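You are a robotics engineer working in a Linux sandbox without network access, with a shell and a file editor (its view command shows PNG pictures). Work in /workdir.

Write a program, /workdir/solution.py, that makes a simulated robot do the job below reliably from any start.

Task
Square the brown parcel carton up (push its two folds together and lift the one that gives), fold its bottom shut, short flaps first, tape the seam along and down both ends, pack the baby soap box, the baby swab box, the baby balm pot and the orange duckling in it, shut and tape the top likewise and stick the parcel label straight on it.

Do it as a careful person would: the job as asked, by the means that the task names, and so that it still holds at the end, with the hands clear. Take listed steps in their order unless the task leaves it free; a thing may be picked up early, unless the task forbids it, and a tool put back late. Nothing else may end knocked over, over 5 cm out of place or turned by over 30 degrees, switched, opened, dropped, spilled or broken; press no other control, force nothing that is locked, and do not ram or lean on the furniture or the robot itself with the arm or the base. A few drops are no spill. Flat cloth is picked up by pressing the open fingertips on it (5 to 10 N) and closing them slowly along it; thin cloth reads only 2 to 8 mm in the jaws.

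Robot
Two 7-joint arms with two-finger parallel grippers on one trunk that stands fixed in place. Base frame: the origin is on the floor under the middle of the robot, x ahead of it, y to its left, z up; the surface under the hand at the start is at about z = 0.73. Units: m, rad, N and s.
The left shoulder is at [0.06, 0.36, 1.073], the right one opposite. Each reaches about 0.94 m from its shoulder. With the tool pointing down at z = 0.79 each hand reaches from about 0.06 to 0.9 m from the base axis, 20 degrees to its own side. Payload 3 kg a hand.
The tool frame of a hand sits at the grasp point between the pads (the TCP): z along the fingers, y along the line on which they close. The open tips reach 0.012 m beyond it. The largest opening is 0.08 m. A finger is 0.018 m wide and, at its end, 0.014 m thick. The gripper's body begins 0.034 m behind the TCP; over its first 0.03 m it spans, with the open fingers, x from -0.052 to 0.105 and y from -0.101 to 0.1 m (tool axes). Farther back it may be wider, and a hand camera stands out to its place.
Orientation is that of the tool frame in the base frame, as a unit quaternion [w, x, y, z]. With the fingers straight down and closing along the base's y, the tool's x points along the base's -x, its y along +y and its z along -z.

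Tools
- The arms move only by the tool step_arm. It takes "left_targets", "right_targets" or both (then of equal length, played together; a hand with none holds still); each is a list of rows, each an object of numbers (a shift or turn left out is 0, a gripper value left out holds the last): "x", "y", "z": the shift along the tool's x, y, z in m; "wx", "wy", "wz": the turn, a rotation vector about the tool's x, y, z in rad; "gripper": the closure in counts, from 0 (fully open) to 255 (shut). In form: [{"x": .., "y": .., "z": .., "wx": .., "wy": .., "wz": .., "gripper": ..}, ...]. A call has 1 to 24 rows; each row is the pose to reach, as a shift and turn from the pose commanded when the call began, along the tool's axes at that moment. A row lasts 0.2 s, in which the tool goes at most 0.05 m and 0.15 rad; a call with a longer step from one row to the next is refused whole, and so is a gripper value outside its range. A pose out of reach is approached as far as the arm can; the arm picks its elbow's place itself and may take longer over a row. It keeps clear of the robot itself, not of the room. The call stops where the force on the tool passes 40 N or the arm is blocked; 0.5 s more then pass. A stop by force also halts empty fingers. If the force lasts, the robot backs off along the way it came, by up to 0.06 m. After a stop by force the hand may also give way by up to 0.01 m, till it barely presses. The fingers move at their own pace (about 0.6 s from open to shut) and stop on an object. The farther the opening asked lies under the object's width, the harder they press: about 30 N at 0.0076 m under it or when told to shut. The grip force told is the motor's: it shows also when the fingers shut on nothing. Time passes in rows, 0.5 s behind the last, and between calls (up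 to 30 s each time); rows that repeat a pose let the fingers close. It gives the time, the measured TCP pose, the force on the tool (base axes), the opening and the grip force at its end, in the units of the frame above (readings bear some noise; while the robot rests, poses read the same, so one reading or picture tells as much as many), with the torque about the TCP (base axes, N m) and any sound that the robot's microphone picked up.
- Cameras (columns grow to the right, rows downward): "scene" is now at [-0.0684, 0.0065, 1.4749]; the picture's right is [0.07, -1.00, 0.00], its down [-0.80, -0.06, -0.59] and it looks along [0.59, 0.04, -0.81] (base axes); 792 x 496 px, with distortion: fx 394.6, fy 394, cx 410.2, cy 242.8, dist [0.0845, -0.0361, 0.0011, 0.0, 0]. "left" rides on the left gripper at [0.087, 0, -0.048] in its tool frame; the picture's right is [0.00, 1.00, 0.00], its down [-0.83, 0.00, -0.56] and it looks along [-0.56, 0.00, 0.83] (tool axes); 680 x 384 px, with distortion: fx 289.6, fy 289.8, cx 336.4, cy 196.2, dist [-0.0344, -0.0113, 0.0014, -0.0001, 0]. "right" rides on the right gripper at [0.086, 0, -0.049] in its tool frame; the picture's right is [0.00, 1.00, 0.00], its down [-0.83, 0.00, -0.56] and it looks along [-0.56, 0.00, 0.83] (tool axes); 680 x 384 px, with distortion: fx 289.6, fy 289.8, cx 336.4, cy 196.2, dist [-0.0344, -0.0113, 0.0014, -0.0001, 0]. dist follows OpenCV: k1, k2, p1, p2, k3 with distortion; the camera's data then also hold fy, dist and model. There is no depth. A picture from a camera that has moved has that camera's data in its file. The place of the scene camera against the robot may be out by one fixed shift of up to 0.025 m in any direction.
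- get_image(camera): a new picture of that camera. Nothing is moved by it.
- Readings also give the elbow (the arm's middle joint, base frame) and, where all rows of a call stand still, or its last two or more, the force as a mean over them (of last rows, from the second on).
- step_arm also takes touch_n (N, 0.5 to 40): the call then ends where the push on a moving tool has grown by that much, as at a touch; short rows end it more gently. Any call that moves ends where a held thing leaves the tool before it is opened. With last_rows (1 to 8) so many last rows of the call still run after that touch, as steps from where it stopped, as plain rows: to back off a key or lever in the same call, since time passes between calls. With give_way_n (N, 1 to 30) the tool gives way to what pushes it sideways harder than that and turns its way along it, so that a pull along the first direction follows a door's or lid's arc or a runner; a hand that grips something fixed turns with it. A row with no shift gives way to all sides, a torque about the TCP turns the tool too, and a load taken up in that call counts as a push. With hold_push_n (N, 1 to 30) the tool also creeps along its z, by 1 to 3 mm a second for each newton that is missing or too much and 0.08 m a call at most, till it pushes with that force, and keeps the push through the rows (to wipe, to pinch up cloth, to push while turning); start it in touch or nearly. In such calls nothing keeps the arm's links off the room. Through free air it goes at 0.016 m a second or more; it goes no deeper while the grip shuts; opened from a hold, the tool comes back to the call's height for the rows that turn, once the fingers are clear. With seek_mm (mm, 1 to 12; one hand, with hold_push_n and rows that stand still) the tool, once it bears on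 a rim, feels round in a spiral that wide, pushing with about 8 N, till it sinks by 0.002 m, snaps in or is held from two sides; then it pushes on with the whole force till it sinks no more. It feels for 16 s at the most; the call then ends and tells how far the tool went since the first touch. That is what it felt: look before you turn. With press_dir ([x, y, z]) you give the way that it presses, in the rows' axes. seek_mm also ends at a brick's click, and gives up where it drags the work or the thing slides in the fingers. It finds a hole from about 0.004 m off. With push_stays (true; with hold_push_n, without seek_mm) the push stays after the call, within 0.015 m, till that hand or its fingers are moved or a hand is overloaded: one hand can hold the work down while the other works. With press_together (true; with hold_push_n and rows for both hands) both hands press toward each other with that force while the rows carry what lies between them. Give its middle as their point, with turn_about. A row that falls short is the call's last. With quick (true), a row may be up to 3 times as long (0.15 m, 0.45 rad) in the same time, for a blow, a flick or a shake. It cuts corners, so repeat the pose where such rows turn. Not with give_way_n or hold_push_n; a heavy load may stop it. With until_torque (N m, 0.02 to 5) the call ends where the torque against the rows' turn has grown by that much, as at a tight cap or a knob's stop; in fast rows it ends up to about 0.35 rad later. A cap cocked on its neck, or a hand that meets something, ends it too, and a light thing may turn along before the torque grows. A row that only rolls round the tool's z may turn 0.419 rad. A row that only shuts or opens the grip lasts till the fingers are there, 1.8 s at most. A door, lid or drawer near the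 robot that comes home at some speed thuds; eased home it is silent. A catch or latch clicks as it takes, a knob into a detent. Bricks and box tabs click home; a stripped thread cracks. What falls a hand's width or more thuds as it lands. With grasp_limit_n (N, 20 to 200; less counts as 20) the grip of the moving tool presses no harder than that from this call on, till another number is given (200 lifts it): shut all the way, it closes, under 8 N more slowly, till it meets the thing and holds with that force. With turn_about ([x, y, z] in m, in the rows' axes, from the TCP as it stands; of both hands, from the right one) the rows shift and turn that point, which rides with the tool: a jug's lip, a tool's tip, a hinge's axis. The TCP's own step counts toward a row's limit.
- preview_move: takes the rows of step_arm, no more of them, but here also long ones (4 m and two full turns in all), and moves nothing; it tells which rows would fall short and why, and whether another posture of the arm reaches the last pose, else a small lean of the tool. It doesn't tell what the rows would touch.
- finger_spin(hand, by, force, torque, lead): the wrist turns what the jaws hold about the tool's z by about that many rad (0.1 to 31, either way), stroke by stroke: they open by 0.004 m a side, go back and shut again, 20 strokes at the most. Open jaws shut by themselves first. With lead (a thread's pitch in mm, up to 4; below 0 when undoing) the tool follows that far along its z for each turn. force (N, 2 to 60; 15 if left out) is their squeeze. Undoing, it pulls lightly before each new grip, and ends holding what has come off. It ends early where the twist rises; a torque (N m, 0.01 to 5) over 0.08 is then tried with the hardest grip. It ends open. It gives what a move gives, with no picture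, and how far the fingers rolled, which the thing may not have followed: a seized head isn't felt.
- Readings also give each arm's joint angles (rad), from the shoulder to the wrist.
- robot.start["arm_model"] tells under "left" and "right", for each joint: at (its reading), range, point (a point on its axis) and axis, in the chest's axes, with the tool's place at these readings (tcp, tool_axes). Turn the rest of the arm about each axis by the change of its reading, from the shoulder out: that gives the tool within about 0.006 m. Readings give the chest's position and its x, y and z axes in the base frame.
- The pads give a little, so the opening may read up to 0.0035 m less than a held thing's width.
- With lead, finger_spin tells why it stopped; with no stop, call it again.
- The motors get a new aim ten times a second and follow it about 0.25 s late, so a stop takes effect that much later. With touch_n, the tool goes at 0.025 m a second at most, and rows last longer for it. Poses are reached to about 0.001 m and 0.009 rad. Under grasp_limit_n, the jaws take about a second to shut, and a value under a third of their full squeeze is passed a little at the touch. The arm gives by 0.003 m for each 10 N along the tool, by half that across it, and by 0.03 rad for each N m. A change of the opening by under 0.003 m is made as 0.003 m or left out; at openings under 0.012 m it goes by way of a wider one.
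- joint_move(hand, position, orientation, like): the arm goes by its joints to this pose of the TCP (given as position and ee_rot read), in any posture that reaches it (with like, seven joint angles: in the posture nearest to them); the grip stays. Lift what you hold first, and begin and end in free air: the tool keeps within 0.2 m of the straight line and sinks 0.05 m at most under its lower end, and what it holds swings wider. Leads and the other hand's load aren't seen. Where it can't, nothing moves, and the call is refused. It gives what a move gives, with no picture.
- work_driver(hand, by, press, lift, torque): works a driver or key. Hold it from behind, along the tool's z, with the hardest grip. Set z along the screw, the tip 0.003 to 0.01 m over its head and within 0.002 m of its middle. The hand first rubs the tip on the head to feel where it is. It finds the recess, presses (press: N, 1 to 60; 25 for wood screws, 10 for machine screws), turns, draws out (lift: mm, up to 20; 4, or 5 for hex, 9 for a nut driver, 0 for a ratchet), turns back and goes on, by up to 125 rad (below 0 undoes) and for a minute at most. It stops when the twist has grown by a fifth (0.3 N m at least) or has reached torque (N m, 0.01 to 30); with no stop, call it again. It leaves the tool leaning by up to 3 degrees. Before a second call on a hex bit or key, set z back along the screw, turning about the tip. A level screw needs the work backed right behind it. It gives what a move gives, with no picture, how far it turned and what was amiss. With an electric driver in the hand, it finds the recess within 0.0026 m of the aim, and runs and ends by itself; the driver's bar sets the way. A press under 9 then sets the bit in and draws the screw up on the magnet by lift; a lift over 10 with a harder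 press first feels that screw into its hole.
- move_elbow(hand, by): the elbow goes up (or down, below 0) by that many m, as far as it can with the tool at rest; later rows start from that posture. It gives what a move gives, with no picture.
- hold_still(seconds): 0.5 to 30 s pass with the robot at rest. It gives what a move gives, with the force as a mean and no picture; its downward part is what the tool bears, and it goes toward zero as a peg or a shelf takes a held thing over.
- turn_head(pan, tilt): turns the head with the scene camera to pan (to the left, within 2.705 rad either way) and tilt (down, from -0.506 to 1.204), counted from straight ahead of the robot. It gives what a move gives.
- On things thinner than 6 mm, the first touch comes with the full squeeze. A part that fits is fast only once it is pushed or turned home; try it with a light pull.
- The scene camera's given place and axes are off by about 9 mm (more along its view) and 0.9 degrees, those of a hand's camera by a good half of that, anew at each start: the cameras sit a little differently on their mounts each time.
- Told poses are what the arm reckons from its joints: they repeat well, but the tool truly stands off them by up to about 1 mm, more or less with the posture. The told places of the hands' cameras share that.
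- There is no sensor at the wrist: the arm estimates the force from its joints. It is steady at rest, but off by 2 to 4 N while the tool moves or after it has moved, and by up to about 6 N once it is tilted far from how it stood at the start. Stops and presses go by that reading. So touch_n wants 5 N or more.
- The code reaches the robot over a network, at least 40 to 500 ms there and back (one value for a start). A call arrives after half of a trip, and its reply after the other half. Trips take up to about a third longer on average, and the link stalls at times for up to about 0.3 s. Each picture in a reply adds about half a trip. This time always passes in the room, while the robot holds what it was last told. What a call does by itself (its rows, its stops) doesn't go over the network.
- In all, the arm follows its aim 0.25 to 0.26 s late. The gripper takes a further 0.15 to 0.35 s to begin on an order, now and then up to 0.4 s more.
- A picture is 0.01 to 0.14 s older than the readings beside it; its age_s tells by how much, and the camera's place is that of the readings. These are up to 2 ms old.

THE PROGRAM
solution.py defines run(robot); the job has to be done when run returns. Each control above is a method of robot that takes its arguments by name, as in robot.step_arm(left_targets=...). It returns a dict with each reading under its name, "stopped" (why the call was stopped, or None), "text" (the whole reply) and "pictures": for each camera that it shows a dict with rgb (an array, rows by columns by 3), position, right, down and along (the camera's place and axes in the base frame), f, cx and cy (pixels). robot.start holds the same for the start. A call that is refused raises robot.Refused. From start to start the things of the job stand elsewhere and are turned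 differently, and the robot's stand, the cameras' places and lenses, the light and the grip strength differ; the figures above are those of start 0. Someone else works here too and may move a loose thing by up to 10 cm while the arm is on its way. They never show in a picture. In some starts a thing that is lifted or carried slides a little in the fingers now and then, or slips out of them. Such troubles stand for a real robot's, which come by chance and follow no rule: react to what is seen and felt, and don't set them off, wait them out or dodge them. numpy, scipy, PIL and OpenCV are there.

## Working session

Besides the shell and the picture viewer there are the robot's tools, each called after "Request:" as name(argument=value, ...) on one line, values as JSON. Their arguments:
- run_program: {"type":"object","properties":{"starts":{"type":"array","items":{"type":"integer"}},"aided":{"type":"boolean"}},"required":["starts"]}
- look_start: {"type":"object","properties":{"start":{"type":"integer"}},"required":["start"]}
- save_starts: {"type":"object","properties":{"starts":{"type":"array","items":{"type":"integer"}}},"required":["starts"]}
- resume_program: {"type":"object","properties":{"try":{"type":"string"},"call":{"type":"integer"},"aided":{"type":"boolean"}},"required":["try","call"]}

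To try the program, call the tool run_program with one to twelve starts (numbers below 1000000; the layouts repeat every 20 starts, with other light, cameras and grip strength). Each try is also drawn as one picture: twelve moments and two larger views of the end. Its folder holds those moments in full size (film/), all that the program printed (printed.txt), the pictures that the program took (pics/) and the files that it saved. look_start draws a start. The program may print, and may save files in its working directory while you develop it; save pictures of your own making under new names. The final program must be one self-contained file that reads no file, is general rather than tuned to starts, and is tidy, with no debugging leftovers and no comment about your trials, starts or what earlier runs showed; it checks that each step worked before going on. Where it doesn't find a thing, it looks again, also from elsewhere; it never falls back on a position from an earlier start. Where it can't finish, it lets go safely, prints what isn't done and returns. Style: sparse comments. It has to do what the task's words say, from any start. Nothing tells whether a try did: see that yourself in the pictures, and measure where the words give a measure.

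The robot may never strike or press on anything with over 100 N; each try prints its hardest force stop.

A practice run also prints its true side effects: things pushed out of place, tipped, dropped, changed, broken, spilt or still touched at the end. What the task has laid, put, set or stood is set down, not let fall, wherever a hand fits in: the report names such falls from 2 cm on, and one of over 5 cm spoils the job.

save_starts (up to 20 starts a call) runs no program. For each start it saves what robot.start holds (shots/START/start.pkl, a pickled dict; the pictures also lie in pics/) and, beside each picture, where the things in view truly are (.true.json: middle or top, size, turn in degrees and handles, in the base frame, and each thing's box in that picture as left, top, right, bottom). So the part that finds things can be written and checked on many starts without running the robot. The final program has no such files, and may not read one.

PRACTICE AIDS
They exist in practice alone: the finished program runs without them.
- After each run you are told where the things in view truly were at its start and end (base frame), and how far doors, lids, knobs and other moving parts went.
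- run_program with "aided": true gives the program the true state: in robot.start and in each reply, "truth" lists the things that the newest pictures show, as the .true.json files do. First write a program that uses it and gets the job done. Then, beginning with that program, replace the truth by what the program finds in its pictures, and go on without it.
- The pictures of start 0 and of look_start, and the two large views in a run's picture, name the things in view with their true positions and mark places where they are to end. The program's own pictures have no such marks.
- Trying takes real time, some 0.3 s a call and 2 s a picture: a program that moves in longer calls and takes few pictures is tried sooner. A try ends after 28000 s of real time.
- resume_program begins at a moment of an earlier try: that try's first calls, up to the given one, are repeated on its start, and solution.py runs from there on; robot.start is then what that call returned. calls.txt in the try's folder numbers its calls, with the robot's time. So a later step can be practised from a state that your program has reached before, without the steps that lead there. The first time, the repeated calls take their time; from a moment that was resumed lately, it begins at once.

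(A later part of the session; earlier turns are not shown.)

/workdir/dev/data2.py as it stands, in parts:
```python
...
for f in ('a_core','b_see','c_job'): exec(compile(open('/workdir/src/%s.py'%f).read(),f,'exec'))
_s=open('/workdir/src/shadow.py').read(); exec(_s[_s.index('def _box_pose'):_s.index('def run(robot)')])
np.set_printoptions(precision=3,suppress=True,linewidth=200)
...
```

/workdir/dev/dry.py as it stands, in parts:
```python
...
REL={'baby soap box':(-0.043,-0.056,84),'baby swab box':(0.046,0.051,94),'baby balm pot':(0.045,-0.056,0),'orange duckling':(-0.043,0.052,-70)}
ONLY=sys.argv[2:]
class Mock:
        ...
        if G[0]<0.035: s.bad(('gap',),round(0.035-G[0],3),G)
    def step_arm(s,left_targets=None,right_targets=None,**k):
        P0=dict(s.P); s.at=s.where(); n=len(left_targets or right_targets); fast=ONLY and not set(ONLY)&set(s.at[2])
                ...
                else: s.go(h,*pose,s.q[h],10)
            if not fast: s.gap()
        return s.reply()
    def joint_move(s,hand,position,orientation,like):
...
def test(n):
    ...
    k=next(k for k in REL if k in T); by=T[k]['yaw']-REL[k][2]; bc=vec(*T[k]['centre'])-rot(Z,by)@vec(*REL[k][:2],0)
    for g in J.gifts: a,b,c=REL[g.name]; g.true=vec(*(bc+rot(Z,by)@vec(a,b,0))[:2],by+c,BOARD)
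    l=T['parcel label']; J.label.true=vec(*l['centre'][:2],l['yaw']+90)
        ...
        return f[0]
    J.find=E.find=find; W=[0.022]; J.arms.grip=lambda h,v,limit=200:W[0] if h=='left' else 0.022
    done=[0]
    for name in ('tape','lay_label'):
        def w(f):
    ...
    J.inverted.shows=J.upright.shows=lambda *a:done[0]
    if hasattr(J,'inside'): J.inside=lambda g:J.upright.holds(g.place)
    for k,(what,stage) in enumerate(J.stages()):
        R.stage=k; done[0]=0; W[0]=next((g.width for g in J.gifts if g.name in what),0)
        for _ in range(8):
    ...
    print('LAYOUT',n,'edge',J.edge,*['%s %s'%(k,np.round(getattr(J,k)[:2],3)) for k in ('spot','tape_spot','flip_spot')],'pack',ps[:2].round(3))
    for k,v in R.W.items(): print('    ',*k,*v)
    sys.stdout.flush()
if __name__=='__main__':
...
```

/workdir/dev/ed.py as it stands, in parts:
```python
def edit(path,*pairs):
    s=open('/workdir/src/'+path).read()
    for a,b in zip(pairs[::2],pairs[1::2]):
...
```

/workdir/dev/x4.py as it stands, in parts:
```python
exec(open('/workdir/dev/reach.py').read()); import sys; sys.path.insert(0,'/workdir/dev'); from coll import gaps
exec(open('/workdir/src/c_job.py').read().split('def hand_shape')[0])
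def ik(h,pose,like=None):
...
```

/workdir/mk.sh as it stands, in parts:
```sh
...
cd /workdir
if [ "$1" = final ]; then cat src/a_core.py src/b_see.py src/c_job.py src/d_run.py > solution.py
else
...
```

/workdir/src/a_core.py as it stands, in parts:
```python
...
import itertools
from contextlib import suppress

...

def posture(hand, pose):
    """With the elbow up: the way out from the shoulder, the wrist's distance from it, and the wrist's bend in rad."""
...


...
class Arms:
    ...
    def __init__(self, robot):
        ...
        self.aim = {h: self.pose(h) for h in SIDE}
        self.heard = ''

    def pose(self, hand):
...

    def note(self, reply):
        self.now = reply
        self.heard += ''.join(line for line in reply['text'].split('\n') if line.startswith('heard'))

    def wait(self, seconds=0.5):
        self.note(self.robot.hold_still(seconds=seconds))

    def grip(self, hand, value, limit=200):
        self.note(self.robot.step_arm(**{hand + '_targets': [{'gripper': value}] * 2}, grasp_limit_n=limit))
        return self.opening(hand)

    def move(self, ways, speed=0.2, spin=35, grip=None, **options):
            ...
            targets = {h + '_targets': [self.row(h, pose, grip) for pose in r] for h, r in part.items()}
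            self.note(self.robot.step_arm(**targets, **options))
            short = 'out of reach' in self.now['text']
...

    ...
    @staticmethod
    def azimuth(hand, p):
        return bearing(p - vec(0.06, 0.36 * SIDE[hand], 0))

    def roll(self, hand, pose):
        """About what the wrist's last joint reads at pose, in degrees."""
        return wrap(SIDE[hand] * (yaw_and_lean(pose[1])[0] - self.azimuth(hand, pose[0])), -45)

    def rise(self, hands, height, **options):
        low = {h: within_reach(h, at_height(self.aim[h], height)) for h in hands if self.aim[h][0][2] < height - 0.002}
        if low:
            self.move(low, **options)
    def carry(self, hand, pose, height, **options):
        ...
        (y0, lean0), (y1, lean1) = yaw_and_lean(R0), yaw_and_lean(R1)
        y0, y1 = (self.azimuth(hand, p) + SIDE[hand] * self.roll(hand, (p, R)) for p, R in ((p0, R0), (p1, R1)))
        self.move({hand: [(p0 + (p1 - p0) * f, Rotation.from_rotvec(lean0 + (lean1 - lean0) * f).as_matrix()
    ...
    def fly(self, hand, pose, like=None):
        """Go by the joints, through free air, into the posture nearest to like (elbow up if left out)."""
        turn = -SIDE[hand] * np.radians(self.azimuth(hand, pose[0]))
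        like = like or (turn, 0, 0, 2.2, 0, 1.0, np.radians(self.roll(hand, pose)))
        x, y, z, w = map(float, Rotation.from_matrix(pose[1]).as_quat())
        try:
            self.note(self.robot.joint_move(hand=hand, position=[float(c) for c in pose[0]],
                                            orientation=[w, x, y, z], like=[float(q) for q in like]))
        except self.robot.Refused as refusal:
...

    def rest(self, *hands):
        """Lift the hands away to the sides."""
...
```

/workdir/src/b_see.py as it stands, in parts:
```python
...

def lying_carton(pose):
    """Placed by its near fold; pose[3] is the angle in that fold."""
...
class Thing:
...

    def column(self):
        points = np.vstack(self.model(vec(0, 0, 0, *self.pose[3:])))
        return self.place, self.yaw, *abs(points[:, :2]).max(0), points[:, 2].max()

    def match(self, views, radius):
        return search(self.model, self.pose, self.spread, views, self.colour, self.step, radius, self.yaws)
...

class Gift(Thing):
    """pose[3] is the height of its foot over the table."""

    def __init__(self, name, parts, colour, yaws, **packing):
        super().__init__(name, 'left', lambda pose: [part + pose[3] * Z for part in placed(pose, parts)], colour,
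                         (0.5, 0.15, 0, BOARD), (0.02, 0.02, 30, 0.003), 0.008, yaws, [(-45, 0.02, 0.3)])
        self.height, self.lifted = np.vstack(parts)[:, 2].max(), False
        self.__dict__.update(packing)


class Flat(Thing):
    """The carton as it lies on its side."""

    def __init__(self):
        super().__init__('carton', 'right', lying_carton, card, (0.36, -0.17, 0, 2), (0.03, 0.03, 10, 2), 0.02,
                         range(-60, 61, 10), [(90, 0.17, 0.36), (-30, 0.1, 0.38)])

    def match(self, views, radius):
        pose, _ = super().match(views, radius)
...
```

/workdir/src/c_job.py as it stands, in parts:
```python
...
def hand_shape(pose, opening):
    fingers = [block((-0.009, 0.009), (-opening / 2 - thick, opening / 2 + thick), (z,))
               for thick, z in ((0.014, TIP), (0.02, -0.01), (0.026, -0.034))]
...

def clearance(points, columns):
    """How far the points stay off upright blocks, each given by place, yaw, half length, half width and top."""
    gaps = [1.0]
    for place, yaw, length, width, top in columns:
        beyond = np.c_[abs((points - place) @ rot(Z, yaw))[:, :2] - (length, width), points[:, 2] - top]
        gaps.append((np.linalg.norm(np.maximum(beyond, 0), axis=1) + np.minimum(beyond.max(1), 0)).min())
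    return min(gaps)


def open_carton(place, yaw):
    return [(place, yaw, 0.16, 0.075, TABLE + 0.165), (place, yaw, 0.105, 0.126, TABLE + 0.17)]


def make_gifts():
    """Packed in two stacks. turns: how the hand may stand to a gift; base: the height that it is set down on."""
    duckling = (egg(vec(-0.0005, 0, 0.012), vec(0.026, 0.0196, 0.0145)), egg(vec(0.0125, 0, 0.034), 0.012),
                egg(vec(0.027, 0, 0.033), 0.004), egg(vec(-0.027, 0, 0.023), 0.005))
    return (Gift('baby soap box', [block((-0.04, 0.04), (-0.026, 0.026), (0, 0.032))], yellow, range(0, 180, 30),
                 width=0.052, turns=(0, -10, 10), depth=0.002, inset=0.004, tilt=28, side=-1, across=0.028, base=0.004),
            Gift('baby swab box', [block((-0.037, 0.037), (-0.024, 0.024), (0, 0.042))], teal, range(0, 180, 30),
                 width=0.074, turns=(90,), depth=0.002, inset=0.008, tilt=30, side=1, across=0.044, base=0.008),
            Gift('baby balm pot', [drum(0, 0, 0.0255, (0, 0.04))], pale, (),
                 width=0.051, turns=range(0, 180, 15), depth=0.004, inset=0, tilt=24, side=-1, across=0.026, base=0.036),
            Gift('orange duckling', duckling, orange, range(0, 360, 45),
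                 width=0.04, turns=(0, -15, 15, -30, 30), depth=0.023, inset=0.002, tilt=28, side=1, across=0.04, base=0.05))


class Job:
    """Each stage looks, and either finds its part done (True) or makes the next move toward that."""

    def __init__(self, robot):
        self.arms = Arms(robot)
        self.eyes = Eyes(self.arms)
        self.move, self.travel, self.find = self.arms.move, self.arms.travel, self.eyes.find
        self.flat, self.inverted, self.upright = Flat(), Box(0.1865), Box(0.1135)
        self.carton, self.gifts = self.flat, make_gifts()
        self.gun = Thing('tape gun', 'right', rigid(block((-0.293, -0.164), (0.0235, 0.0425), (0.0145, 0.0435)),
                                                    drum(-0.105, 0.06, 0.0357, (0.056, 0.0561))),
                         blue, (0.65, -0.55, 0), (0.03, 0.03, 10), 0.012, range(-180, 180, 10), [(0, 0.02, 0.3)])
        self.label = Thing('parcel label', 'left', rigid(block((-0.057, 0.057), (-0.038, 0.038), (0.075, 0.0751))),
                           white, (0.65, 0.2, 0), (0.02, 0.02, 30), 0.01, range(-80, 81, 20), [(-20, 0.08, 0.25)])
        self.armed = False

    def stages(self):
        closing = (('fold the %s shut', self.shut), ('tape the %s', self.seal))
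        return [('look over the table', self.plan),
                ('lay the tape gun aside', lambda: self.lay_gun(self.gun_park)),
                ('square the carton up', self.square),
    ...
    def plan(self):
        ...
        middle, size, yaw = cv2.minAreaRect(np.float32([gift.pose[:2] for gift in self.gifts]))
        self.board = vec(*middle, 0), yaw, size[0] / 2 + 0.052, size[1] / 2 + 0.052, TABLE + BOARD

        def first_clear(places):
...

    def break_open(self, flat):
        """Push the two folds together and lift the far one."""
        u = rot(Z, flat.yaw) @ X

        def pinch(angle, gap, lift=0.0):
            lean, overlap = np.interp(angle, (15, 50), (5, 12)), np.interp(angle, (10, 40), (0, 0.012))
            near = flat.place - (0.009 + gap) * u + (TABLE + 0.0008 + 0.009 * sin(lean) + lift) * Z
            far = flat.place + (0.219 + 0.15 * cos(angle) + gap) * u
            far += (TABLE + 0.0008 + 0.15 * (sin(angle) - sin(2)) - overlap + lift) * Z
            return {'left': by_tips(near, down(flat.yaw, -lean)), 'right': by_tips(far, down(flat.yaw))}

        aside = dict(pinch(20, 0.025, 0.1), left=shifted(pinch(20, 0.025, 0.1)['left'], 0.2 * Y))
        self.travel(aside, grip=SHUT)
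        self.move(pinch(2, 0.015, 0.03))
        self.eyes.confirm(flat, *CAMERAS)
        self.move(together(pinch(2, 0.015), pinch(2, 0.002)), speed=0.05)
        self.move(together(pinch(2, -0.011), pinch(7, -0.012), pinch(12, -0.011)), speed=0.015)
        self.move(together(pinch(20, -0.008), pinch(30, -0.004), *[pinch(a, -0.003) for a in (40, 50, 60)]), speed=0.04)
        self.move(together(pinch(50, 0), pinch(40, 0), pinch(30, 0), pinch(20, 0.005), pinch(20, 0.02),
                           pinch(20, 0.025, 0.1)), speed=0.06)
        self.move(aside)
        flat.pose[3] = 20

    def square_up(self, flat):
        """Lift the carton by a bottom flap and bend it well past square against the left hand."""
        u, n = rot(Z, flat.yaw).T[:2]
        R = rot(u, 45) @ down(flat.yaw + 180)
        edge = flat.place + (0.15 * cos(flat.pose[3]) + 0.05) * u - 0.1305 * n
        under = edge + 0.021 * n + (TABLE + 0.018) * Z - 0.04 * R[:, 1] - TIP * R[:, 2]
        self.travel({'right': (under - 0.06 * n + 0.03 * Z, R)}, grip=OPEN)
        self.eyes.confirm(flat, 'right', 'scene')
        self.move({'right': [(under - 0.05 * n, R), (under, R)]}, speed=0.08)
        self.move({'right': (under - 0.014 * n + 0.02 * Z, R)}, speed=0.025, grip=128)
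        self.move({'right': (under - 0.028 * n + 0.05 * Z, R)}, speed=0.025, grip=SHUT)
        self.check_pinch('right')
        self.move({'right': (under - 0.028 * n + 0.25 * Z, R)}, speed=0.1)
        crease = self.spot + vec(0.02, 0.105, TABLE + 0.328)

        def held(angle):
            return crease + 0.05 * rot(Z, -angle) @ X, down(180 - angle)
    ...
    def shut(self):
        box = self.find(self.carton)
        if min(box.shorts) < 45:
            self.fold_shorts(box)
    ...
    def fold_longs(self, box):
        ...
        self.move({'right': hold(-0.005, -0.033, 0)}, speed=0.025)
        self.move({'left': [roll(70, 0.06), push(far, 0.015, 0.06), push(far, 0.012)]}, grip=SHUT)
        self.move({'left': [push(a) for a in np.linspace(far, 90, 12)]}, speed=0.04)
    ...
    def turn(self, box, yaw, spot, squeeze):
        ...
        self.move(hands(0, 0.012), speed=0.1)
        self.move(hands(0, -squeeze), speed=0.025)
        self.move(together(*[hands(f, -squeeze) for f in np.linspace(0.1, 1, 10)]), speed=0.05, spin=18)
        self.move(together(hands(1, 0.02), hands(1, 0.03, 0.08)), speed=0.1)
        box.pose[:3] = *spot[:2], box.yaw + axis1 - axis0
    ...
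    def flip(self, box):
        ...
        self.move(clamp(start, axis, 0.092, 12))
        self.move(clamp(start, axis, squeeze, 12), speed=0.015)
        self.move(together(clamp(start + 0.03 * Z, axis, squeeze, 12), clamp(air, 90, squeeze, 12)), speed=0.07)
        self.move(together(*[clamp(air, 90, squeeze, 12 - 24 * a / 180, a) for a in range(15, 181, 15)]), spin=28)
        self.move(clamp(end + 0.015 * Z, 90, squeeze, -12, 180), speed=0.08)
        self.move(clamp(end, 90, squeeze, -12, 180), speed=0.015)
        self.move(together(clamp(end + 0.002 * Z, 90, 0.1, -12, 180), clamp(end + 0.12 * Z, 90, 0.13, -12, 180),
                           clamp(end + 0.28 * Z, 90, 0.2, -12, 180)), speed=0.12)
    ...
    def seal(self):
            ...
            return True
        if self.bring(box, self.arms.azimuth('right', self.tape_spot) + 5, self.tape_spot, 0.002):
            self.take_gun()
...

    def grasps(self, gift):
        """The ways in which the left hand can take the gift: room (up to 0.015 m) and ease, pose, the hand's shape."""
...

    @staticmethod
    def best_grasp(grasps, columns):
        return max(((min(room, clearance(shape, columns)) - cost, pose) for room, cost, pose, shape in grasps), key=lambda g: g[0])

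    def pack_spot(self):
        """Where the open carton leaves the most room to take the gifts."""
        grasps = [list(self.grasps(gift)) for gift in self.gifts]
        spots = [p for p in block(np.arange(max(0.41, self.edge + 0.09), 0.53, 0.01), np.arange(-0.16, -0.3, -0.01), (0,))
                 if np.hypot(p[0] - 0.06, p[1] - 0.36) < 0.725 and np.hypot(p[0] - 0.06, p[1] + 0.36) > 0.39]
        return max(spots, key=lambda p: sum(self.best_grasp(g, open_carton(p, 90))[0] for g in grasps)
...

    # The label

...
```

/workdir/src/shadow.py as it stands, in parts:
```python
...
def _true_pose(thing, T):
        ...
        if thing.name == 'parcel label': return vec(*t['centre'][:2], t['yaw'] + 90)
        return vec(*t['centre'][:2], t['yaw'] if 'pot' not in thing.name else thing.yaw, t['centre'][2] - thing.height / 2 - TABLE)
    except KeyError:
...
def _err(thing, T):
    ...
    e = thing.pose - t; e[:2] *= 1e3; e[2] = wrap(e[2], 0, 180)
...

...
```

```bash
cd /workdir; cat > dev/sl.py <<'E'
"""sl.py RUNGLOB: slides of held things in the fingers, and things that moved by themselves"""
exec(open('/workdir/dev/data2.py').read())
H={'blue tape gun':('right',.0221),'baby soap box':('left',.0518),'baby swab box':('left',.0726),'baby balm pot':('left',.0499),'orange duckling':('left',.0381)}
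for d in [d for p in sys.argv[1:] for d in sorted(glob.glob('/workdir/runs/'+p))]:
    L=[json.loads(l) for l in open(d+'/log.jsonl')]; o=[]
    for k,(h,w) in H.items():
        ref=None; last=None; was=0
        for e in L:
            p,q,_,op,_=e['tool'][h]; t=e['T'].get(k); R=Rotation.from_quat(q[1:]+q[:1]).as_matrix(); fn=e['at'].split('>')[-1]
            if t is None or e['m']=='get_image' and 0: continue
            c=vec(*t['centre']); rel=R.T@(c-p); held=abs(op-w)<0.004 and np.linalg.norm(rel)<0.09
            if held:
                if ref is None: ref=rel
                elif np.linalg.norm(rel-ref)>(0.007 if 'gun' in k else 0.004): o.append('%s slid %s @%d %s'%(k.split()[1],((rel-ref)*1e3).round().astype(int).tolist(),e['n'],fn)); ref=rel
                was=e['n']
            else:
                if ref is None and last is not None and np.linalg.norm(c-last)>0.01 and e['n']-was>6 and np.linalg.norm(c-last)<0.13 and c[2]<0.77 and not any(x in e['at'] for x in ('fold','tape:','turn:','nudge')): o.append('%s moved %s @%d %s'%(k.split()[1],((c-last)*1e3).round().astype(int).tolist(),e['n'],fn))
                ref=None
            last=c
    print(d.split('/')[-1],*o,sep='; ')
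E
python3 dev/sl.py '076*' '079*' | cut -c1-600
```

```text
076_start0; swab moved [-26, -40, 0] @533 snap:627
076_start1
076_start10
076_start19
079_start41
079_start42; swab slid [-4, 0, -2] @387 pack:1270; swab slid [-2, 0, -4] @388 pack:1270
079_start45
079_start49; soap moved [16, -19, 0] @367 snap:649
079_start53
079_start55
079_start57; swab moved [-17, -50, 0] @529 snap:649; balm moved [21, 0, 0] @403 snap:649; balm moved [31, 0, 0] @404 pack:1250
079_start58
```

```bash
cd /workdir; python3 dev/lg.py 079_start45 473 476 x duck | cut -c1-200; python3 - <<'E'
import sys; sys.path.insert(0,'/workdir/dev')
from pic import pic
from PIL import Image
im=Image.open(pic('079_start45',474)); print(im.size)
im.crop((150,130,400,290)).resize((750,480),Image.LANCZOS).save('/tmp/m.png')
E
python3 dev/lg.py 079_start42 383 389 lq swab | cut -c1-220;  python3 dev/lg.py 079_start42 440 444 lq duck | cut -c1-250; grep -B1 -A6 '== 8 ' runs/079_start42/full.txt | head -9| cut -c1-140
```

```text
473 step_ pack:1268  | orange duckling [0.42, 0.171, 0.772] -68.0 45 ['heard: thud'] stopped in row 15 (left hand): the held thing left the tool; the commanded pose is now the measured one
474 get_i snap:649  | orange duckling [0.415, 0.22, 0.762] 111.0 66  
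475 get_i snap:649  | orange duckling [0.47, 0.249, 0.761] 121.0 75  
476 get_i snap:649  | orange duckling [0.488, 0.249, 0.751] 123.0 119  
(792, 496)
383 step_ pack:1268 l [ 0.516 -0.161  1.   ] op 0.0725 F [ 1  1 -1] [ 0.79  0.38  0.13  1.84 -0.72  0.69 -1.78] | baby swab box [0.523, -0.162, 0.981] -93.0 0  
384 step_ pack:1268 l [ 0.516 -0.161  0.97 ] op 0.0725 F [ 0  1 -1] [ 0.79  0.42  0.11  1.86 -0.76  0.64 -1.74] | baby swab box [0.523, -0.162, 0.951] -93.0 0  
385 get_i snap:649 l [ 0.516 -0.161  0.97 ] op 0.0725 F [ 0  1 -1] [ 0.79  0.42  0.11  1.86 -0.76  0.64 -1.74] | baby swab box [0.523, -0.162, 0.951] -93.0 0  
386 get_i snap:649 l [ 0.516 -0.161  0.97 ] op 0.0725 F [ 0  1 -1] [ 0.79  0.42  0.11  1.86 -0.76  0.64 -1.74] | baby swab box [0.523, -0.162, 0.951] -93.0 0  
387 step_ pack:1270 l [ 0.525 -0.163  0.799] op 0.0723 F [ 0  2 12] [ 0.86  0.76 -0.    1.75 -0.99  0.44 -1.47] | baby swab box [0.528, -0.163, 0.78] -94.0 15  
388 step_ pack:1270 l [ 0.525 -0.163  0.785] op 0.0725 F [ 0  1 10] [ 0.87  0.79 -0.02  1.74 -1.02  0.42 -1.43] | baby swab box [0.524, -0.163, 0.768] -93.0 34  
389 step_ pack:1271 l [ 0.525 -0.163  0.786] op 0.0800 F [0 1 0] [ 0.87  0.79 -0.02  1.74 -1.02  0.42 -1.43] | baby swab box [0.515, -0.161, 0.759] -97.0 0  
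440 get_i snap:649 l [ 0.512 -0.16   0.97 ] op 0.0380 F [0 1 0] [ 1.05  0.41 -0.17  1.88 -0.54  0.58 -1.89] | orange duckling [0.513, -0.16, 0.969] 176.0 0  
441 get_i snap:649 l [ 0.512 -0.16   0.97 ] op 0.0380 F [0 1 0] [ 1.05  0.41 -0.17  1.88 -0.54  0.58 -1.89] | orange duckling [0.513, -0.16, 0.969] 176.0 0  
442 step_ pack:1270 l [ 0.52  -0.16   0.804] op 0.0380 F [ 0 -1  1] [ 1.09  0.75 -0.26  1.81 -0.64  0.32 -1.71] | orange duckling [0.521, -0.16, 0.803] 176.0 0 ['the left forearm leant on something, up to 4 N'] 
443 step_ pack:1271 l [ 0.52  -0.161  0.805] op 0.0499 F [1 0 1] [ 1.09  0.75 -0.26  1.81 -0.64  0.32 -1.71] | orange duckling [0.521, -0.161, 0.803] 176.0 0  
444 step_ pack:1273 l [ 0.512 -0.16   0.97 ] op 0.0499 F [ 0  0 -2] [ 1.05  0.41 -0.17  1.88 -0.54  0.58 -1.89] | orange duckling [0.521, -0.161, 0.803] 176.0 0  
== 7 pack the baby soap box call 361 t=823
== 8 pack the baby swab box call 365 t=827
  371 find carton 0.488 -0.160 267 92 -47 -41 -42 -43 err -1 -2 -0 -1 -2 3 1 1 share 0.72
  375 find swab 0.640 0.178 35 err 1 1 -0 -0 share 0.99
  386 confirm carton 0.488 -0.160 267 92 -47 -41 -42 -43 err -1 -2 -0 -1 -2 3 1 1
== 8 pack the baby swab box call 390 t=883
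== 9 pack the baby balm pot call 394 t=889
  400 find carton 0.482 -0.159 266 92 -46 -42 -43 -43 err -0 -1 -0 -0 -2 2 0 1 share 0.68
  404 find pot 0.548 0.124 -4 err 1 2 0 6 share 1.00
```

View /tmp/m.png

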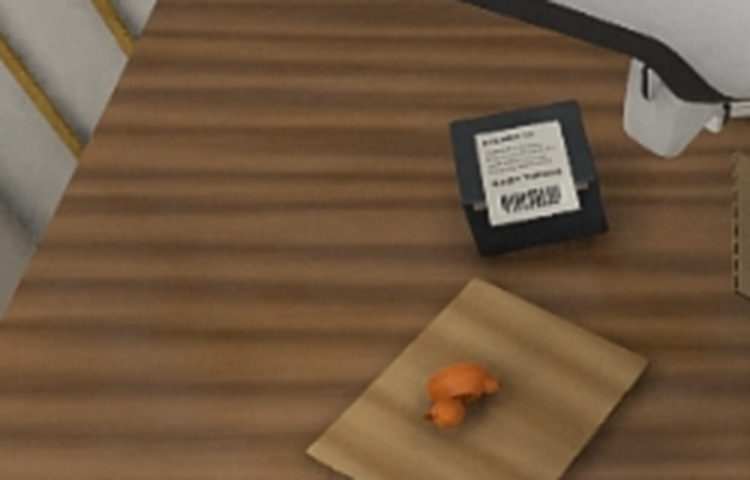

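```bash
cd /workdir; cp -r src src_079; cat > dev/e1.py <<'E'
import sys,re; sys.path.insert(0,'/workdir/dev')
from ed import edit
def between(f,a,b,new):
    s=open('/workdir/src/'+f).read(); i=s.index(a); j=s.index(b,i); open('/workdir/src/'+f,'w').write(s[:i]+new+s[j:])
edit('a_core.py',"from contextlib import suppress","from contextlib import contextmanager, suppress",
'''    @staticmethod
    def azimuth(hand, p):
        return bearing(p - vec(0.06, 0.36 * SIDE[hand], 0))

    def roll(self, hand, pose):
        """About what the wrist's last joint reads at pose, in degrees."""
        return wrap(SIDE[hand] * (yaw_and_lean(pose[1])[0] - self.azimuth(hand, pose[0])), -45)

''','',
'''def posture(hand, pose):''','''def azimuth(hand, p):
    return bearing(p - vec(0.06, 0.36 * SIDE[hand], 0))


def wrist_roll(hand, pose):
    """About what the wrist's last joint reads at pose, in degrees."""
    return wrap(SIDE[hand] * (yaw_and_lean(pose[1])[0] - azimuth(hand, pose[0])), -45)


def posture(hand, pose):''',
"(self.azimuth(hand, p) + SIDE[hand] * self.roll(hand, (p, R))","(azimuth(hand, p) + SIDE[hand] * wrist_roll(hand, (p, R))",
"np.radians(self.azimuth(hand, pose[0]))","np.radians(azimuth(hand, pose[0]))",
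"np.radians(self.roll(hand, pose))","np.radians(wrist_roll(hand, pose))",
'''    def rest(self, *hands):''','''    @contextmanager
    def clamping(self, lowest=np.inf):
        """The hands hold something between them. After a setback they set it down and move apart."""
        try:
            yield
        except Setback:
            left, right = (self.aim[h][0] for h in SIDE)
            if left[2] > lowest:
                self.move({h: shifted(self.aim[h], (lowest - left[2]) * Z) for h in SIDE}, speed=0.025, touch_n=8)
            apart = 0.035 * unit((left - right) * (1, 1, 0))
            self.move({h: shifted(self.aim[h], s * apart) for h, s in SIDE.items()}, speed=0.03)
            raise

    def rest(self, *hands):''',
"        self.heard = ''\n","",
'''    def note(self, reply):
        self.now = reply
        self.heard += ''.join(line for line in reply['text'].split('\\n') if line.startswith('heard'))

''','',
"self.note(self.robot.hold_still(seconds=seconds))","self.now = self.robot.hold_still(seconds=seconds)",
"self.note(self.robot.step_arm(**{hand + '_targets': [{'gripper': value}] * 2}, grasp_limit_n=limit))","self.now = self.robot.step_arm(**{hand + '_targets': [{'gripper': value}] * 2}, grasp_limit_n=limit)",
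"self.note(self.robot.step_arm(**targets, **options))","self.now = self.robot.step_arm(**targets, **options)",
"""            self.note(self.robot.joint_move(hand=hand, position=[float(c) for c in pose[0]],
                                            orientation=[w, x, y, z], like=[float(q) for q in like]))""",
"""            self.now = self.robot.joint_move(hand=hand, position=[float(c) for c in pose[0]],
                                             orientation=[w, x, y, z], like=[float(q) for q in like])""")

between('c_job.py','def clearance(points','def open_carton','')
edit('b_see.py','''def lying_carton(pose):''','''def clearance(points, columns):
    """How far the points stay off upright blocks, each given by place, yaw, half length, half width, top and rounding."""
    gaps = [1.0]
    for place, yaw, length, width, top, rounding in columns:
        gap = outside(abs((points - place) @ rot(Z, yaw))[:, :2] - (length - rounding, width - rounding)) - rounding
        gaps.append(outside(np.c_[gap, points[:, 2] - top]).min())
    return min(gaps)


def outside(beyond):
    return np.linalg.norm(np.maximum(beyond, 0), axis=1) + np.minimum(beyond.max(1), 0)


def lying_carton(pose):''',
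'''    def column(self):
        points = np.vstack(self.model(vec(0, 0, 0, *self.pose[3:])))
        return self.place, self.yaw, *abs(points[:, :2]).max(0), points[:, 2].max()

''','')
between('b_see.py','class Gift(Thing):','class Flat(Thing)','''class Gift(Thing):
    """It stands on the board, or beside it on the table."""

    def __init__(self, name, parts, colour, yaws, **packing):
        super().__init__(name, 'left', lambda pose: [part + self.foot(pose) * Z for part in placed(pose, parts)], colour,
                         (0.5, 0.15, 0), (0.02, 0.02, 30), 0.008, yaws, [(-45, 0.02, 0.3)])
        self.length, self.width, self.height = abs(np.vstack(parts)).max(0)
        self.board, self.lifted, self.rounding, self.spare = None, False, 0, {}
        self.__dict__.update(packing)

    def foot(self, pose):
        return BOARD if self.board is None or clearance(vec(*pose[:2], TABLE)[None], [self.board]) < 0 else 0.0

    def column(self):
        return self.place, self.yaw, self.length, self.width, TABLE + self.foot(self.pose) + self.height, self.rounding


''')
edit('c_job.py',
"block((-0.009, 0.009), (-opening","block((-0.009, 0, 0.009), (-opening",
"[(place, yaw, 0.16, 0.075, TABLE + 0.165), (place, yaw, 0.105, 0.126, TABLE + 0.17)]","[(place, yaw, 0.16, 0.075, TABLE + 0.165, 0), (place, yaw, 0.105, 0.126, TABLE + 0.17, 0)]",
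"size[1] / 2 + 0.052, TABLE + BOARD\n","size[1] / 2 + 0.052, TABLE + BOARD, 0\n        for gift in self.gifts:\n            gift.board = self.board\n",
"self.arms.azimuth(","azimuth(",
"        if min(box.shorts) < 45:","        if min(box.shorts) < (45 if min(box.longs) < 30 else 20):",
"[roll(70, 0.06), push(far, 0.015, 0.06), push(far, 0.012)]","[roll(70, 0.06), shifted(roll(70, 0.06), 0.05 * Z), shifted(push(far, 0.015, 0.06), 0.03 * Z),\n                            push(far, 0.015, 0.04), push(far, 0.012)]",
"""        self.move(hands(0, -squeeze), speed=0.025)
        self.move(together(*[hands(f, -squeeze) for f in np.linspace(0.1, 1, 10)]), speed=0.05, spin=18)
""","""        with self.arms.clamping():
            self.move(hands(0, -squeeze), speed=0.025)
            self.move(together(*[hands(f, -squeeze) for f in np.linspace(0.1, 1, 10)]), speed=0.05, spin=18)
""",
"""        self.move(clamp(start, axis, squeeze, 12), speed=0.015)
        self.move(together(clamp(start + 0.03 * Z, axis, squeeze, 12), clamp(air, 90, squeeze, 12)), speed=0.07)
        self.move(together(*[clamp(air, 90, squeeze, 12 - 24 * a / 180, a) for a in range(15, 181, 15)]), spin=28)
        self.move(clamp(end + 0.015 * Z, 90, squeeze, -12, 180), speed=0.08)
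        self.move(clamp(end, 90, squeeze, -12, 180), speed=0.015)
""","""        with self.arms.clamping(lowest=end[2]):
            self.move(clamp(start, axis, squeeze, 12), speed=0.015)
            self.move(together(clamp(start + 0.03 * Z, axis, squeeze, 12), clamp(air, 90, squeeze, 12)), speed=0.07)
            self.move(together(*[clamp(air, 90, squeeze, 12 - 24 * a / 180, a) for a in range(15, 181, 15)]), spin=28)
            self.move(clamp(end + 0.015 * Z, 90, squeeze, -12, 180), speed=0.08)
            self.move(clamp(end, 90, squeeze, -12, 180), speed=0.015)
""",
"        self.armed = False\n\n    def stages","        self.armed, self.taken_from = False, None\n\n    def stages",
"""        self.armed = False
        for hand in SIDE:""","""        if self.taken_from and self.arms.opening('left') > 0.02:
            with suppress(Setback):
                self.set_down(self.taken_from)
        self.armed, self.taken_from = False, None
        for hand in SIDE:""")
between('c_job.py','def make_gifts','class Job','''def make_gifts():
    """Packed in two stacks. holds: the hand's turns against a gift, and its width there; base: what it is set down on."""
    duckling = (egg(vec(-0.0005, 0, 0.012), vec(0.026, 0.0196, 0.0145)), egg(vec(0.0125, 0, 0.034), 0.012),
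                egg(vec(0.027, 0, 0.033), 0.004), egg(vec(-0.027, 0, 0.023), 0.005))
    return (Gift('baby soap box', [block((-0.04, 0.04), (-0.026, 0.026), (0, 0.032))], yellow, range(0, 180, 30),
                 holds={0: 0.052}, depth=0.002, inset=0.004, tilt=28, side=-1, across=0.028, base=0.004),
            Gift('baby swab box', [block((-0.037, 0.037), (-0.024, 0.024), (0, 0.042))], teal, range(0, 180, 30),
                 holds={90: 0.074}, spare={0: 0.048}, depth=0.002, inset=0.008, tilt=30, side=1, across=0.044, base=0.008),
            Gift('baby balm pot', [drum(0, 0, 0.0255, (0, 0.04))], pale, (), rounding=0.025,
                 holds=dict.fromkeys(range(0, 180, 15), 0.051), depth=0.006, inset=0, tilt=24, side=-1, across=0.026, base=0.036),
            Gift('orange duckling', duckling, orange, range(0, 360, 45), rounding=0.019,
                 holds={0: 0.04}, depth=0.027, inset=0.001, tilt=25, side=1, across=0.04, base=0.05))


def grasps(gift, holds):
    """The ways in which the left hand can take the gift: the strain on the arm, the hand's shape, pose and width."""
    ways = []
    for (turn, width), half in itertools.product(holds.items(), (0, 180)):
        yaw = gift.yaw + turn + half
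        pose = (gift.place + gift.inset * rot(Z, yaw) @ X + (TABLE + gift.foot(gift.pose) + gift.height - gift.depth) * Z,
                down(yaw, gift.tilt))
        _, reach, bend = posture('left', pose)
        strain = np.maximum(0, ((abs(wrist_roll('left', pose) + 45) - 140) / 20, (reach - 0.69) / 0.02, -bend / 0.3)).sum()
        ways.append((0.01 * strain, hand_shape(pose, min(0.08, width + 0.012)), pose, width))
    return ways


def best_grasp(ways, columns, shift=0.0):
    """The room round the hand, there and after the shift, less the strain; the pose; the width."""
    return max(((min(clearance(np.vstack([shape, shape + shift]), columns), 0.015) - strain, pose, width)
                for strain, shape, pose, width in ways), key=lambda way: way[0])


''')
between('c_job.py','    def break_open','    def square_up','''    def break_open(self, flat):
        """Push the two folds together and lift the far one. The near fingertip has to bear on the lower layer."""
        u, level = rot(Z, flat.yaw) @ X, TABLE + 0.0006

        def pinch(angle, gap, lift=0.0):
            lean, overlap = np.interp(angle, (25, 50), (3, 12)), np.interp(angle, (10, 40), (0, 0.012))
            near = flat.place - (0.009 + gap) * u + (level + 0.009 * sin(lean) + lift) * Z
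            far = flat.place + (0.219 + 0.15 * cos(angle) + gap) * u
            far += (TABLE + 0.002 + 0.15 * (sin(angle) - sin(2)) - overlap + lift) * Z
            return {'left': by_tips(near, down(flat.yaw, -lean)), 'right': by_tips(far, down(flat.yaw, -2))}

        def span():
            return np.linalg.norm(self.arms.pose('left')[0] - self.arms.pose('right')[0])

        aside = dict(pinch(20, 0.025, 0.1), left=shifted(pinch(20, 0.025, 0.1)['left'], 0.2 * Y))
        self.travel(aside, grip=SHUT)
        self.move(pinch(2, 0.015, 0.03))
        self.eyes.confirm(flat, *CAMERAS)
        self.move(pinch(2, 0.015, 0.003), speed=0.03)
        if self.move({'left': pinch(2, 0.015, -0.004)['left']}, speed=0.005, touch_n=6):
            level += np.clip(self.arms.pose('left')[0][2] - pinch(2, 0.015)['left'][0][2] + 0.0008, -0.001, 0.0015)
        self.move(together(pinch(2, 0.015, 0.0005), pinch(2, 0.002, 0.0005), pinch(2, 0)), speed=0.03)
        gap = 0.0
        with self.arms.clamping():
            for push in (24, 32, 35.5):
                gap -= (push - max(np.linalg.norm(self.arms.force(h)) for h in SIDE)) / 2400
                self.move(pinch(2, gap), speed=0.015)
            shut = span()
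            self.move(together(pinch(7, gap), pinch(12, gap + 0.003), pinch(20, -0.009), pinch(30, -0.005)), speed=0.02)
            if span() > shut - 0.004:
                self.move(together(pinch(15, -0.005), pinch(2, -0.005)), speed=0.04)
                raise Setback('the folds do not give')
            self.move(together(*[pinch(a, -0.003) for a in (40, 50, 60)]), speed=0.04)
        self.move(together(pinch(50, 0), pinch(40, 0), pinch(30, 0), pinch(20, 0.005), pinch(20, 0.02),
                           pinch(20, 0.025, 0.1)), speed=0.06)
        self.move(aside)
        flat.pose[3] = 20

''')
between('c_job.py','    def grasps(self','    # The label','''    def obstacles(self, gift, place, yaw, but=None):
        """The feeder, the label, the open carton and the gifts that still wait, this one or another left out."""
        label = self.label
        waiting = [other for other in self.gifts[self.gifts.index(gift):] if other is not (but or gift)]
        return [(label.place + 0.026 * rot(Z, label.yaw) @ X, label.yaw, 0.06, 0.06, TABLE + 0.075, 0),
                (label.place, label.yaw, 0.057, 0.038, TABLE + 0.075, 0),
                *open_carton(place, yaw), *[other.column() for other in waiting]]

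    def pack_spot(self):
        """Where the open carton leaves the most room to take the gifts."""
        ways = {gift: grasps(gift, gift.holds) for gift in self.gifts}
        spots = [p for p in block(np.arange(max(0.41, self.edge + 0.09), 0.53, 0.02), np.arange(-0.16, -0.3, -0.02), (0,))
                 if np.hypot(p[0] - 0.06, p[1] - 0.36) < 0.725 and np.hypot(p[0] - 0.06, p[1] + 0.36) > 0.39]
        return max(spots, key=lambda p: sum(best_grasp(ways[g], self.obstacles(g, p, 90))[0] for g in self.gifts)
                   + 0.3 * min(0, clearance(p + block((-0.08, 0, 0.08), (0.11,), (0,)), [self.board]) - 0.01)
                   - 0.01 * np.linalg.norm(p - self.spot))

    def inside(self, gift):
        box = self.upright
        view = self.eyes.look('left', box.place + (TABLE + 0.04) * Z, -45, 0.0, 0.32)
        room = view.silhouette(placed(box.pose, [block((-0.1, 0.1), (-0.07, 0.07), (0.03, 0.1))]))[0]
        size = view.silhouette(gift.model(box.pose[:3]))[0].sum()
        return np.sum(view.evidence(gift.colour)[room > 0] > 0) > 0.25 * size

    def pack(self, gift):
        if gift.lifted and self.inside(gift):
            return True
        box = self.find(self.upright)
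        self.find(gift)
        for other in self.gifts[self.gifts.index(gift) + 1:]:
            pose, share = other.match(gift.views, 0.12)
            other.pose = pose if share > FOUND else other.pose
        room, grasp, width = best_grasp(grasps(gift, gift.holds), self.obstacles(gift, box.place, box.yaw))
        if room < 0.0005 and self.make_room(gift, box, room):
            return False
        self.take(gift, grasp, width)
        gift.lifted = True
        n = box.toward(X)[1] * gift.side
        place = (box.place + (gift.across - gift.inset) * n + (TABLE + gift.base + gift.height - gift.depth) * Z,
                 down(bearing(-n), gift.tilt))
        inner = shifted(place, -0.008 * n)
        self.arms.carry('left', at_height(inner, 0.97), 0.98, speed=0.15)
        self.eyes.confirm(box, 'left', 'scene')
        self.move({'left': [at_height(inner, 0.87), shifted(place, 0.035 * Z), shifted(place, 0.012 * Z)]}, speed=0.05)
        self.release(place)
        self.move({'left': [at_height(inner, 0.87), at_height(inner, 0.97)]}, speed=0.08)

    def make_room(self, gift, box, room):
        """Shift the gift or another one on the board, so that the fingers fit round it. False if nothing helps."""
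        plans = []
        for one in self.gifts[self.gifts.index(gift):]:
            pose, ways = one.pose, grasps(one, {**one.holds, **one.spare})
            columns = self.obstacles(gift, box.place, box.yaw, but=one)
            for far, angle in itertools.product((0.015, 0.03, 0.06), range(0, 360, 30)):
                shift = far * rot(Z, angle) @ X
                one.pose = pose + shift
                around = block(np.linspace(-1, 1, 7) * one.length, np.linspace(-1, 1, 7) * one.width, (0,)) @ rot(Z, one.yaw).T
                if clearance(one.place + around, columns) > 0.003 and clearance(one.place[None], [self.board]) < -0.018:
                    free, *grasp = best_grasp(ways, columns, shift)
                    gain = best_grasp(grasps(gift, gift.holds), self.obstacles(gift, box.place, box.yaw))[0]
                    plans.append((min(free, gain) - 0.02 * far, one, shift, *grasp))
            one.pose = pose
        gain, one, shift, grasp, width = max(plans, key=lambda plan: plan[0], default=[room] * 5)
        if gain > room + 0.002:
            self.take(one, grasp, width)
            self.set_down(shifted(self.taken_from, shift), 0.05)
            one.pose = one.pose + shift
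            return True

    def take(self, gift, grasp, width):
        self.travel({'left': shifted(grasp, 0.045 * Z)}, height=1.0, grip=counts(width + 0.012))
        before = gift.place
        pose, share = gift.match([self.eyes.snap('left')], 0.04)
        gift.pose = pose if share > FOUND else gift.pose
        if share < FOUND or np.linalg.norm(gift.place - before) > 0.006:
            raise Setback('the %s has been moved' % gift.name)
        grasp = shifted(grasp, gift.place - before)
        self.move({'left': shifted(grasp, 0.04 * Z)}, speed=0.03)
        if self.move({'left': grasp}, speed=0.025, touch_n=10):
            raise Setback('the fingers met something at the ' + gift.name)
        if abs(self.arms.grip('left', SHUT, limit=20) - width) > 0.006:
            raise Setback('the %s is not in the hand' % gift.name)
        self.taken_from = grasp

    def set_down(self, pose, lift=0.22):
        self.arms.carry('left', shifted(pose, 0.025 * Z), pose[0][2] + lift, speed=0.08)
        self.release(pose)

    def release(self, pose):
        self.move({'left': shifted(pose, 0.0015 * Z)}, speed=0.02, touch_n=12)
        self.arms.grip('left', counts(self.arms.opening('left') + 0.012))
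        self.taken_from = None
        self.move({'left': shifted(pose, 0.03 * Z)}, speed=0.05)

''')
edit('shadow.py',"return vec(*t['centre'][:2], t['yaw'] if 'pot' not in thing.name else thing.yaw, t['centre'][2] - thing.height / 2 - TABLE)","return vec(*t['centre'][:2], t['yaw'] if 'pot' not in thing.name else thing.yaw)",
"    if isinstance(thing, Gift): e[3] *= 1e3\n","",
"job.__dict__.update(st['attrs'])","job.__dict__.update(st['attrs'])\n        job.board = (*job.board, 0)[:6]\n        for g in job.gifts: g.pose, g.board = g.pose[:3], job.board")
s=open('/workdir/dev/dry.py').read()
s=s.replace("by+c,BOARD)","by+c)").replace("next((g.width for g in J.gifts if g.name in what),0)","0")
s=s.replace("lambda h,v,limit=200:W[0] if h=='left' else 0.022","lambda h,v,limit=200:0.022")
s=s.replace("    done=[0]\n","""    done=[0]; take=J.take
    def take2(g,grasp,w):
        J.arms.grip=lambda h,v,limit=200:w; g.true=g.pose.copy(); take(g,grasp,w); J.arms.grip=lambda h,v,limit=200:0.022
    J.take=take2; mr=J.make_room
    def mr2(g,b,room):
        P=[x.pose.copy() for x in J.gifts]; r=mr(g,b,room); print('   make_room',g.name,round(room,4),r,[(x.name,(x.pose-p).round(3)) for x,p in zip(J.gifts,P) if abs(x.pose-p).max()>0])
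        for x in J.gifts: x.true=x.pose.copy()
        return r
    J.make_room=mr2; R.J=J; R.poster=T.get('parcel leaflet')
    if MOVE: J.gifts[MOVE[0]].true[:2]+=MOVE[1:]
""").replace("J.inside=lambda g:J.upright.holds(g.place)","J.inside=lambda g:True").replace("ONLY=sys.argv[2:]","ONLY=sys.argv[2:]; import os; MOVE=eval(os.environ.get('MOVE','None'))")
s=s.replace("            if not fast: s.gap()\n","            if not fast: s.gap(); s.hit()\n").replace("    def step_arm(","""    def hit(s):
        J=s.J; l=J.label; C={}
        if s.stage==0: return
        if s.at[0]!='lay_label': C['feeder']=J.obstacles(J.gifts[3],9*X,0)[:2]
        if s.stage<7: C['gifts']=[g.column() for g in J.gifts]
        if s.poster: C['poster']=[(vec(*s.poster['centre'][:2],0),s.poster['yaw'],0.18,0.025,1.0,0)]
        if not J.armed and 'gun' not in s.at[0]: C['gun']=[(J.gun.place+rot(Z,J.gun.yaw)@vec(-.141,.05,0),J.gun.yaw,.155,.065,TABLE+.06,0)]
        for h in SIDE:
            pts=hand_shape(s.P[h],0.08 if s.at[0] in('flip','turn','nudge','fold_shorts') else 0.03)
            for k,c in C.items():
                d=clearance(pts,c)
                if d<0.012: s.bad((h[0],k),round(0.012-d,3),s.P[h][0].round(2).tolist())
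    def step_arm(""")
s=s.replace("    for k,v in R.W.items(): print","    for k,v in R.W.items():\n      if not(k[-1]=='gap' and v[0]<0.036): print")
s=s.replace("J.find=E.find=find;","J.find=E.find=find; J.arms.force=lambda h:vec(24,0,0); R.stage=0;")
open('/workdir/dev/dry.py','w').write(s)
E
python3 dev/e1.py && (python3 dev/dry.py 'range(10)' > /tmp/d1 2>&1 & python3 dev/dry.py 'range(10,20)' > /tmp/d2 2>&1; wait; cat /tmp/d1 /tmp/d2 | grep -v 'tape l lim\|tape r lim\|_gun r\|square_up' | cut -c1-125 | sed 's/LAYOUT \([0-9]*\) .*pack/L\1/')
```

```text
L0 [ 0.45 -0.16]
   make_room baby swab box -0.0058 None []
L1 [ 0.45 -0.24]
     2 fetch l gifts 0.001 206 [0.45, -0.14, 0.75]
L2 [ 0.496 -0.16 ]
L3 [ 0.45 -0.16]
   make_room orange duckling -0.0072 None []
L4 [ 0.466 -0.16 ]
     10 take l feeder 0.019 621 [0.55, 0.17, 0.77]
L5 [ 0.45 -0.18]
     10 take l feeder 0.005 621 [0.48, 0.21, 0.76]
L6 [ 0.466 -0.16 ]
     2 fetch l feeder 0.023 204 [0.64, 0.07, 0.75]
L7 [ 0.45 -0.16]
L8 [ 0.45 -0.24]
   make_room baby swab box -0.0048 True [('baby swab box', array([-0.015,  0.   ,  0.   ]))]
L9 [ 0.45 -0.16]
     8 take l feeder 0.007 621 [0.44, 0.19, 0.78]
     10 take l feeder 0.009 621 [0.44, 0.29, 0.76]
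     12 tape r poster 0.008 519 [0.66, -0.06, 0.96]
   make_room orange duckling -0.0104 None []
L10 [ 0.476 -0.22 ]
     2 fetch l gifts 0.004 204 [0.62, -0.07, 0.75]
     10 take l lim 0.031 613 [0.61, 0.06, 1.0] [0.0, 0.2, 0.5, 2.2, 0.1, 0.4, -3.6]
     10 take l feeder 0.013 621 [0.61, 0.06, 0.76]
L11 [ 0.45 -0.2 ]
     10 take l feeder 0.005 621 [0.48, 0.19, 0.76]
     12 tape r poster 0.021 519 [0.66, -0.06, 0.96]
L12 [ 0.45 -0.16]
   make_room orange duckling -0.0016 None []
L13 [ 0.45 -0.16]
     2 fetch l feeder 0.014 204 [0.48, 0.06, 0.76]
     10 take l feeder 0.014 621 [0.44, 0.21, 0.76]
L14 [ 0.466 -0.16 ]
L15 [ 0.426 -0.2  ]
L16 [ 0.45 -0.16]
     12 tape r poster 0.013 519 [0.66, -0.06, 0.96]
L17 [ 0.466 -0.16 ]
L18 [ 0.45 -0.16]
L19 [ 0.45 -0.16]
```

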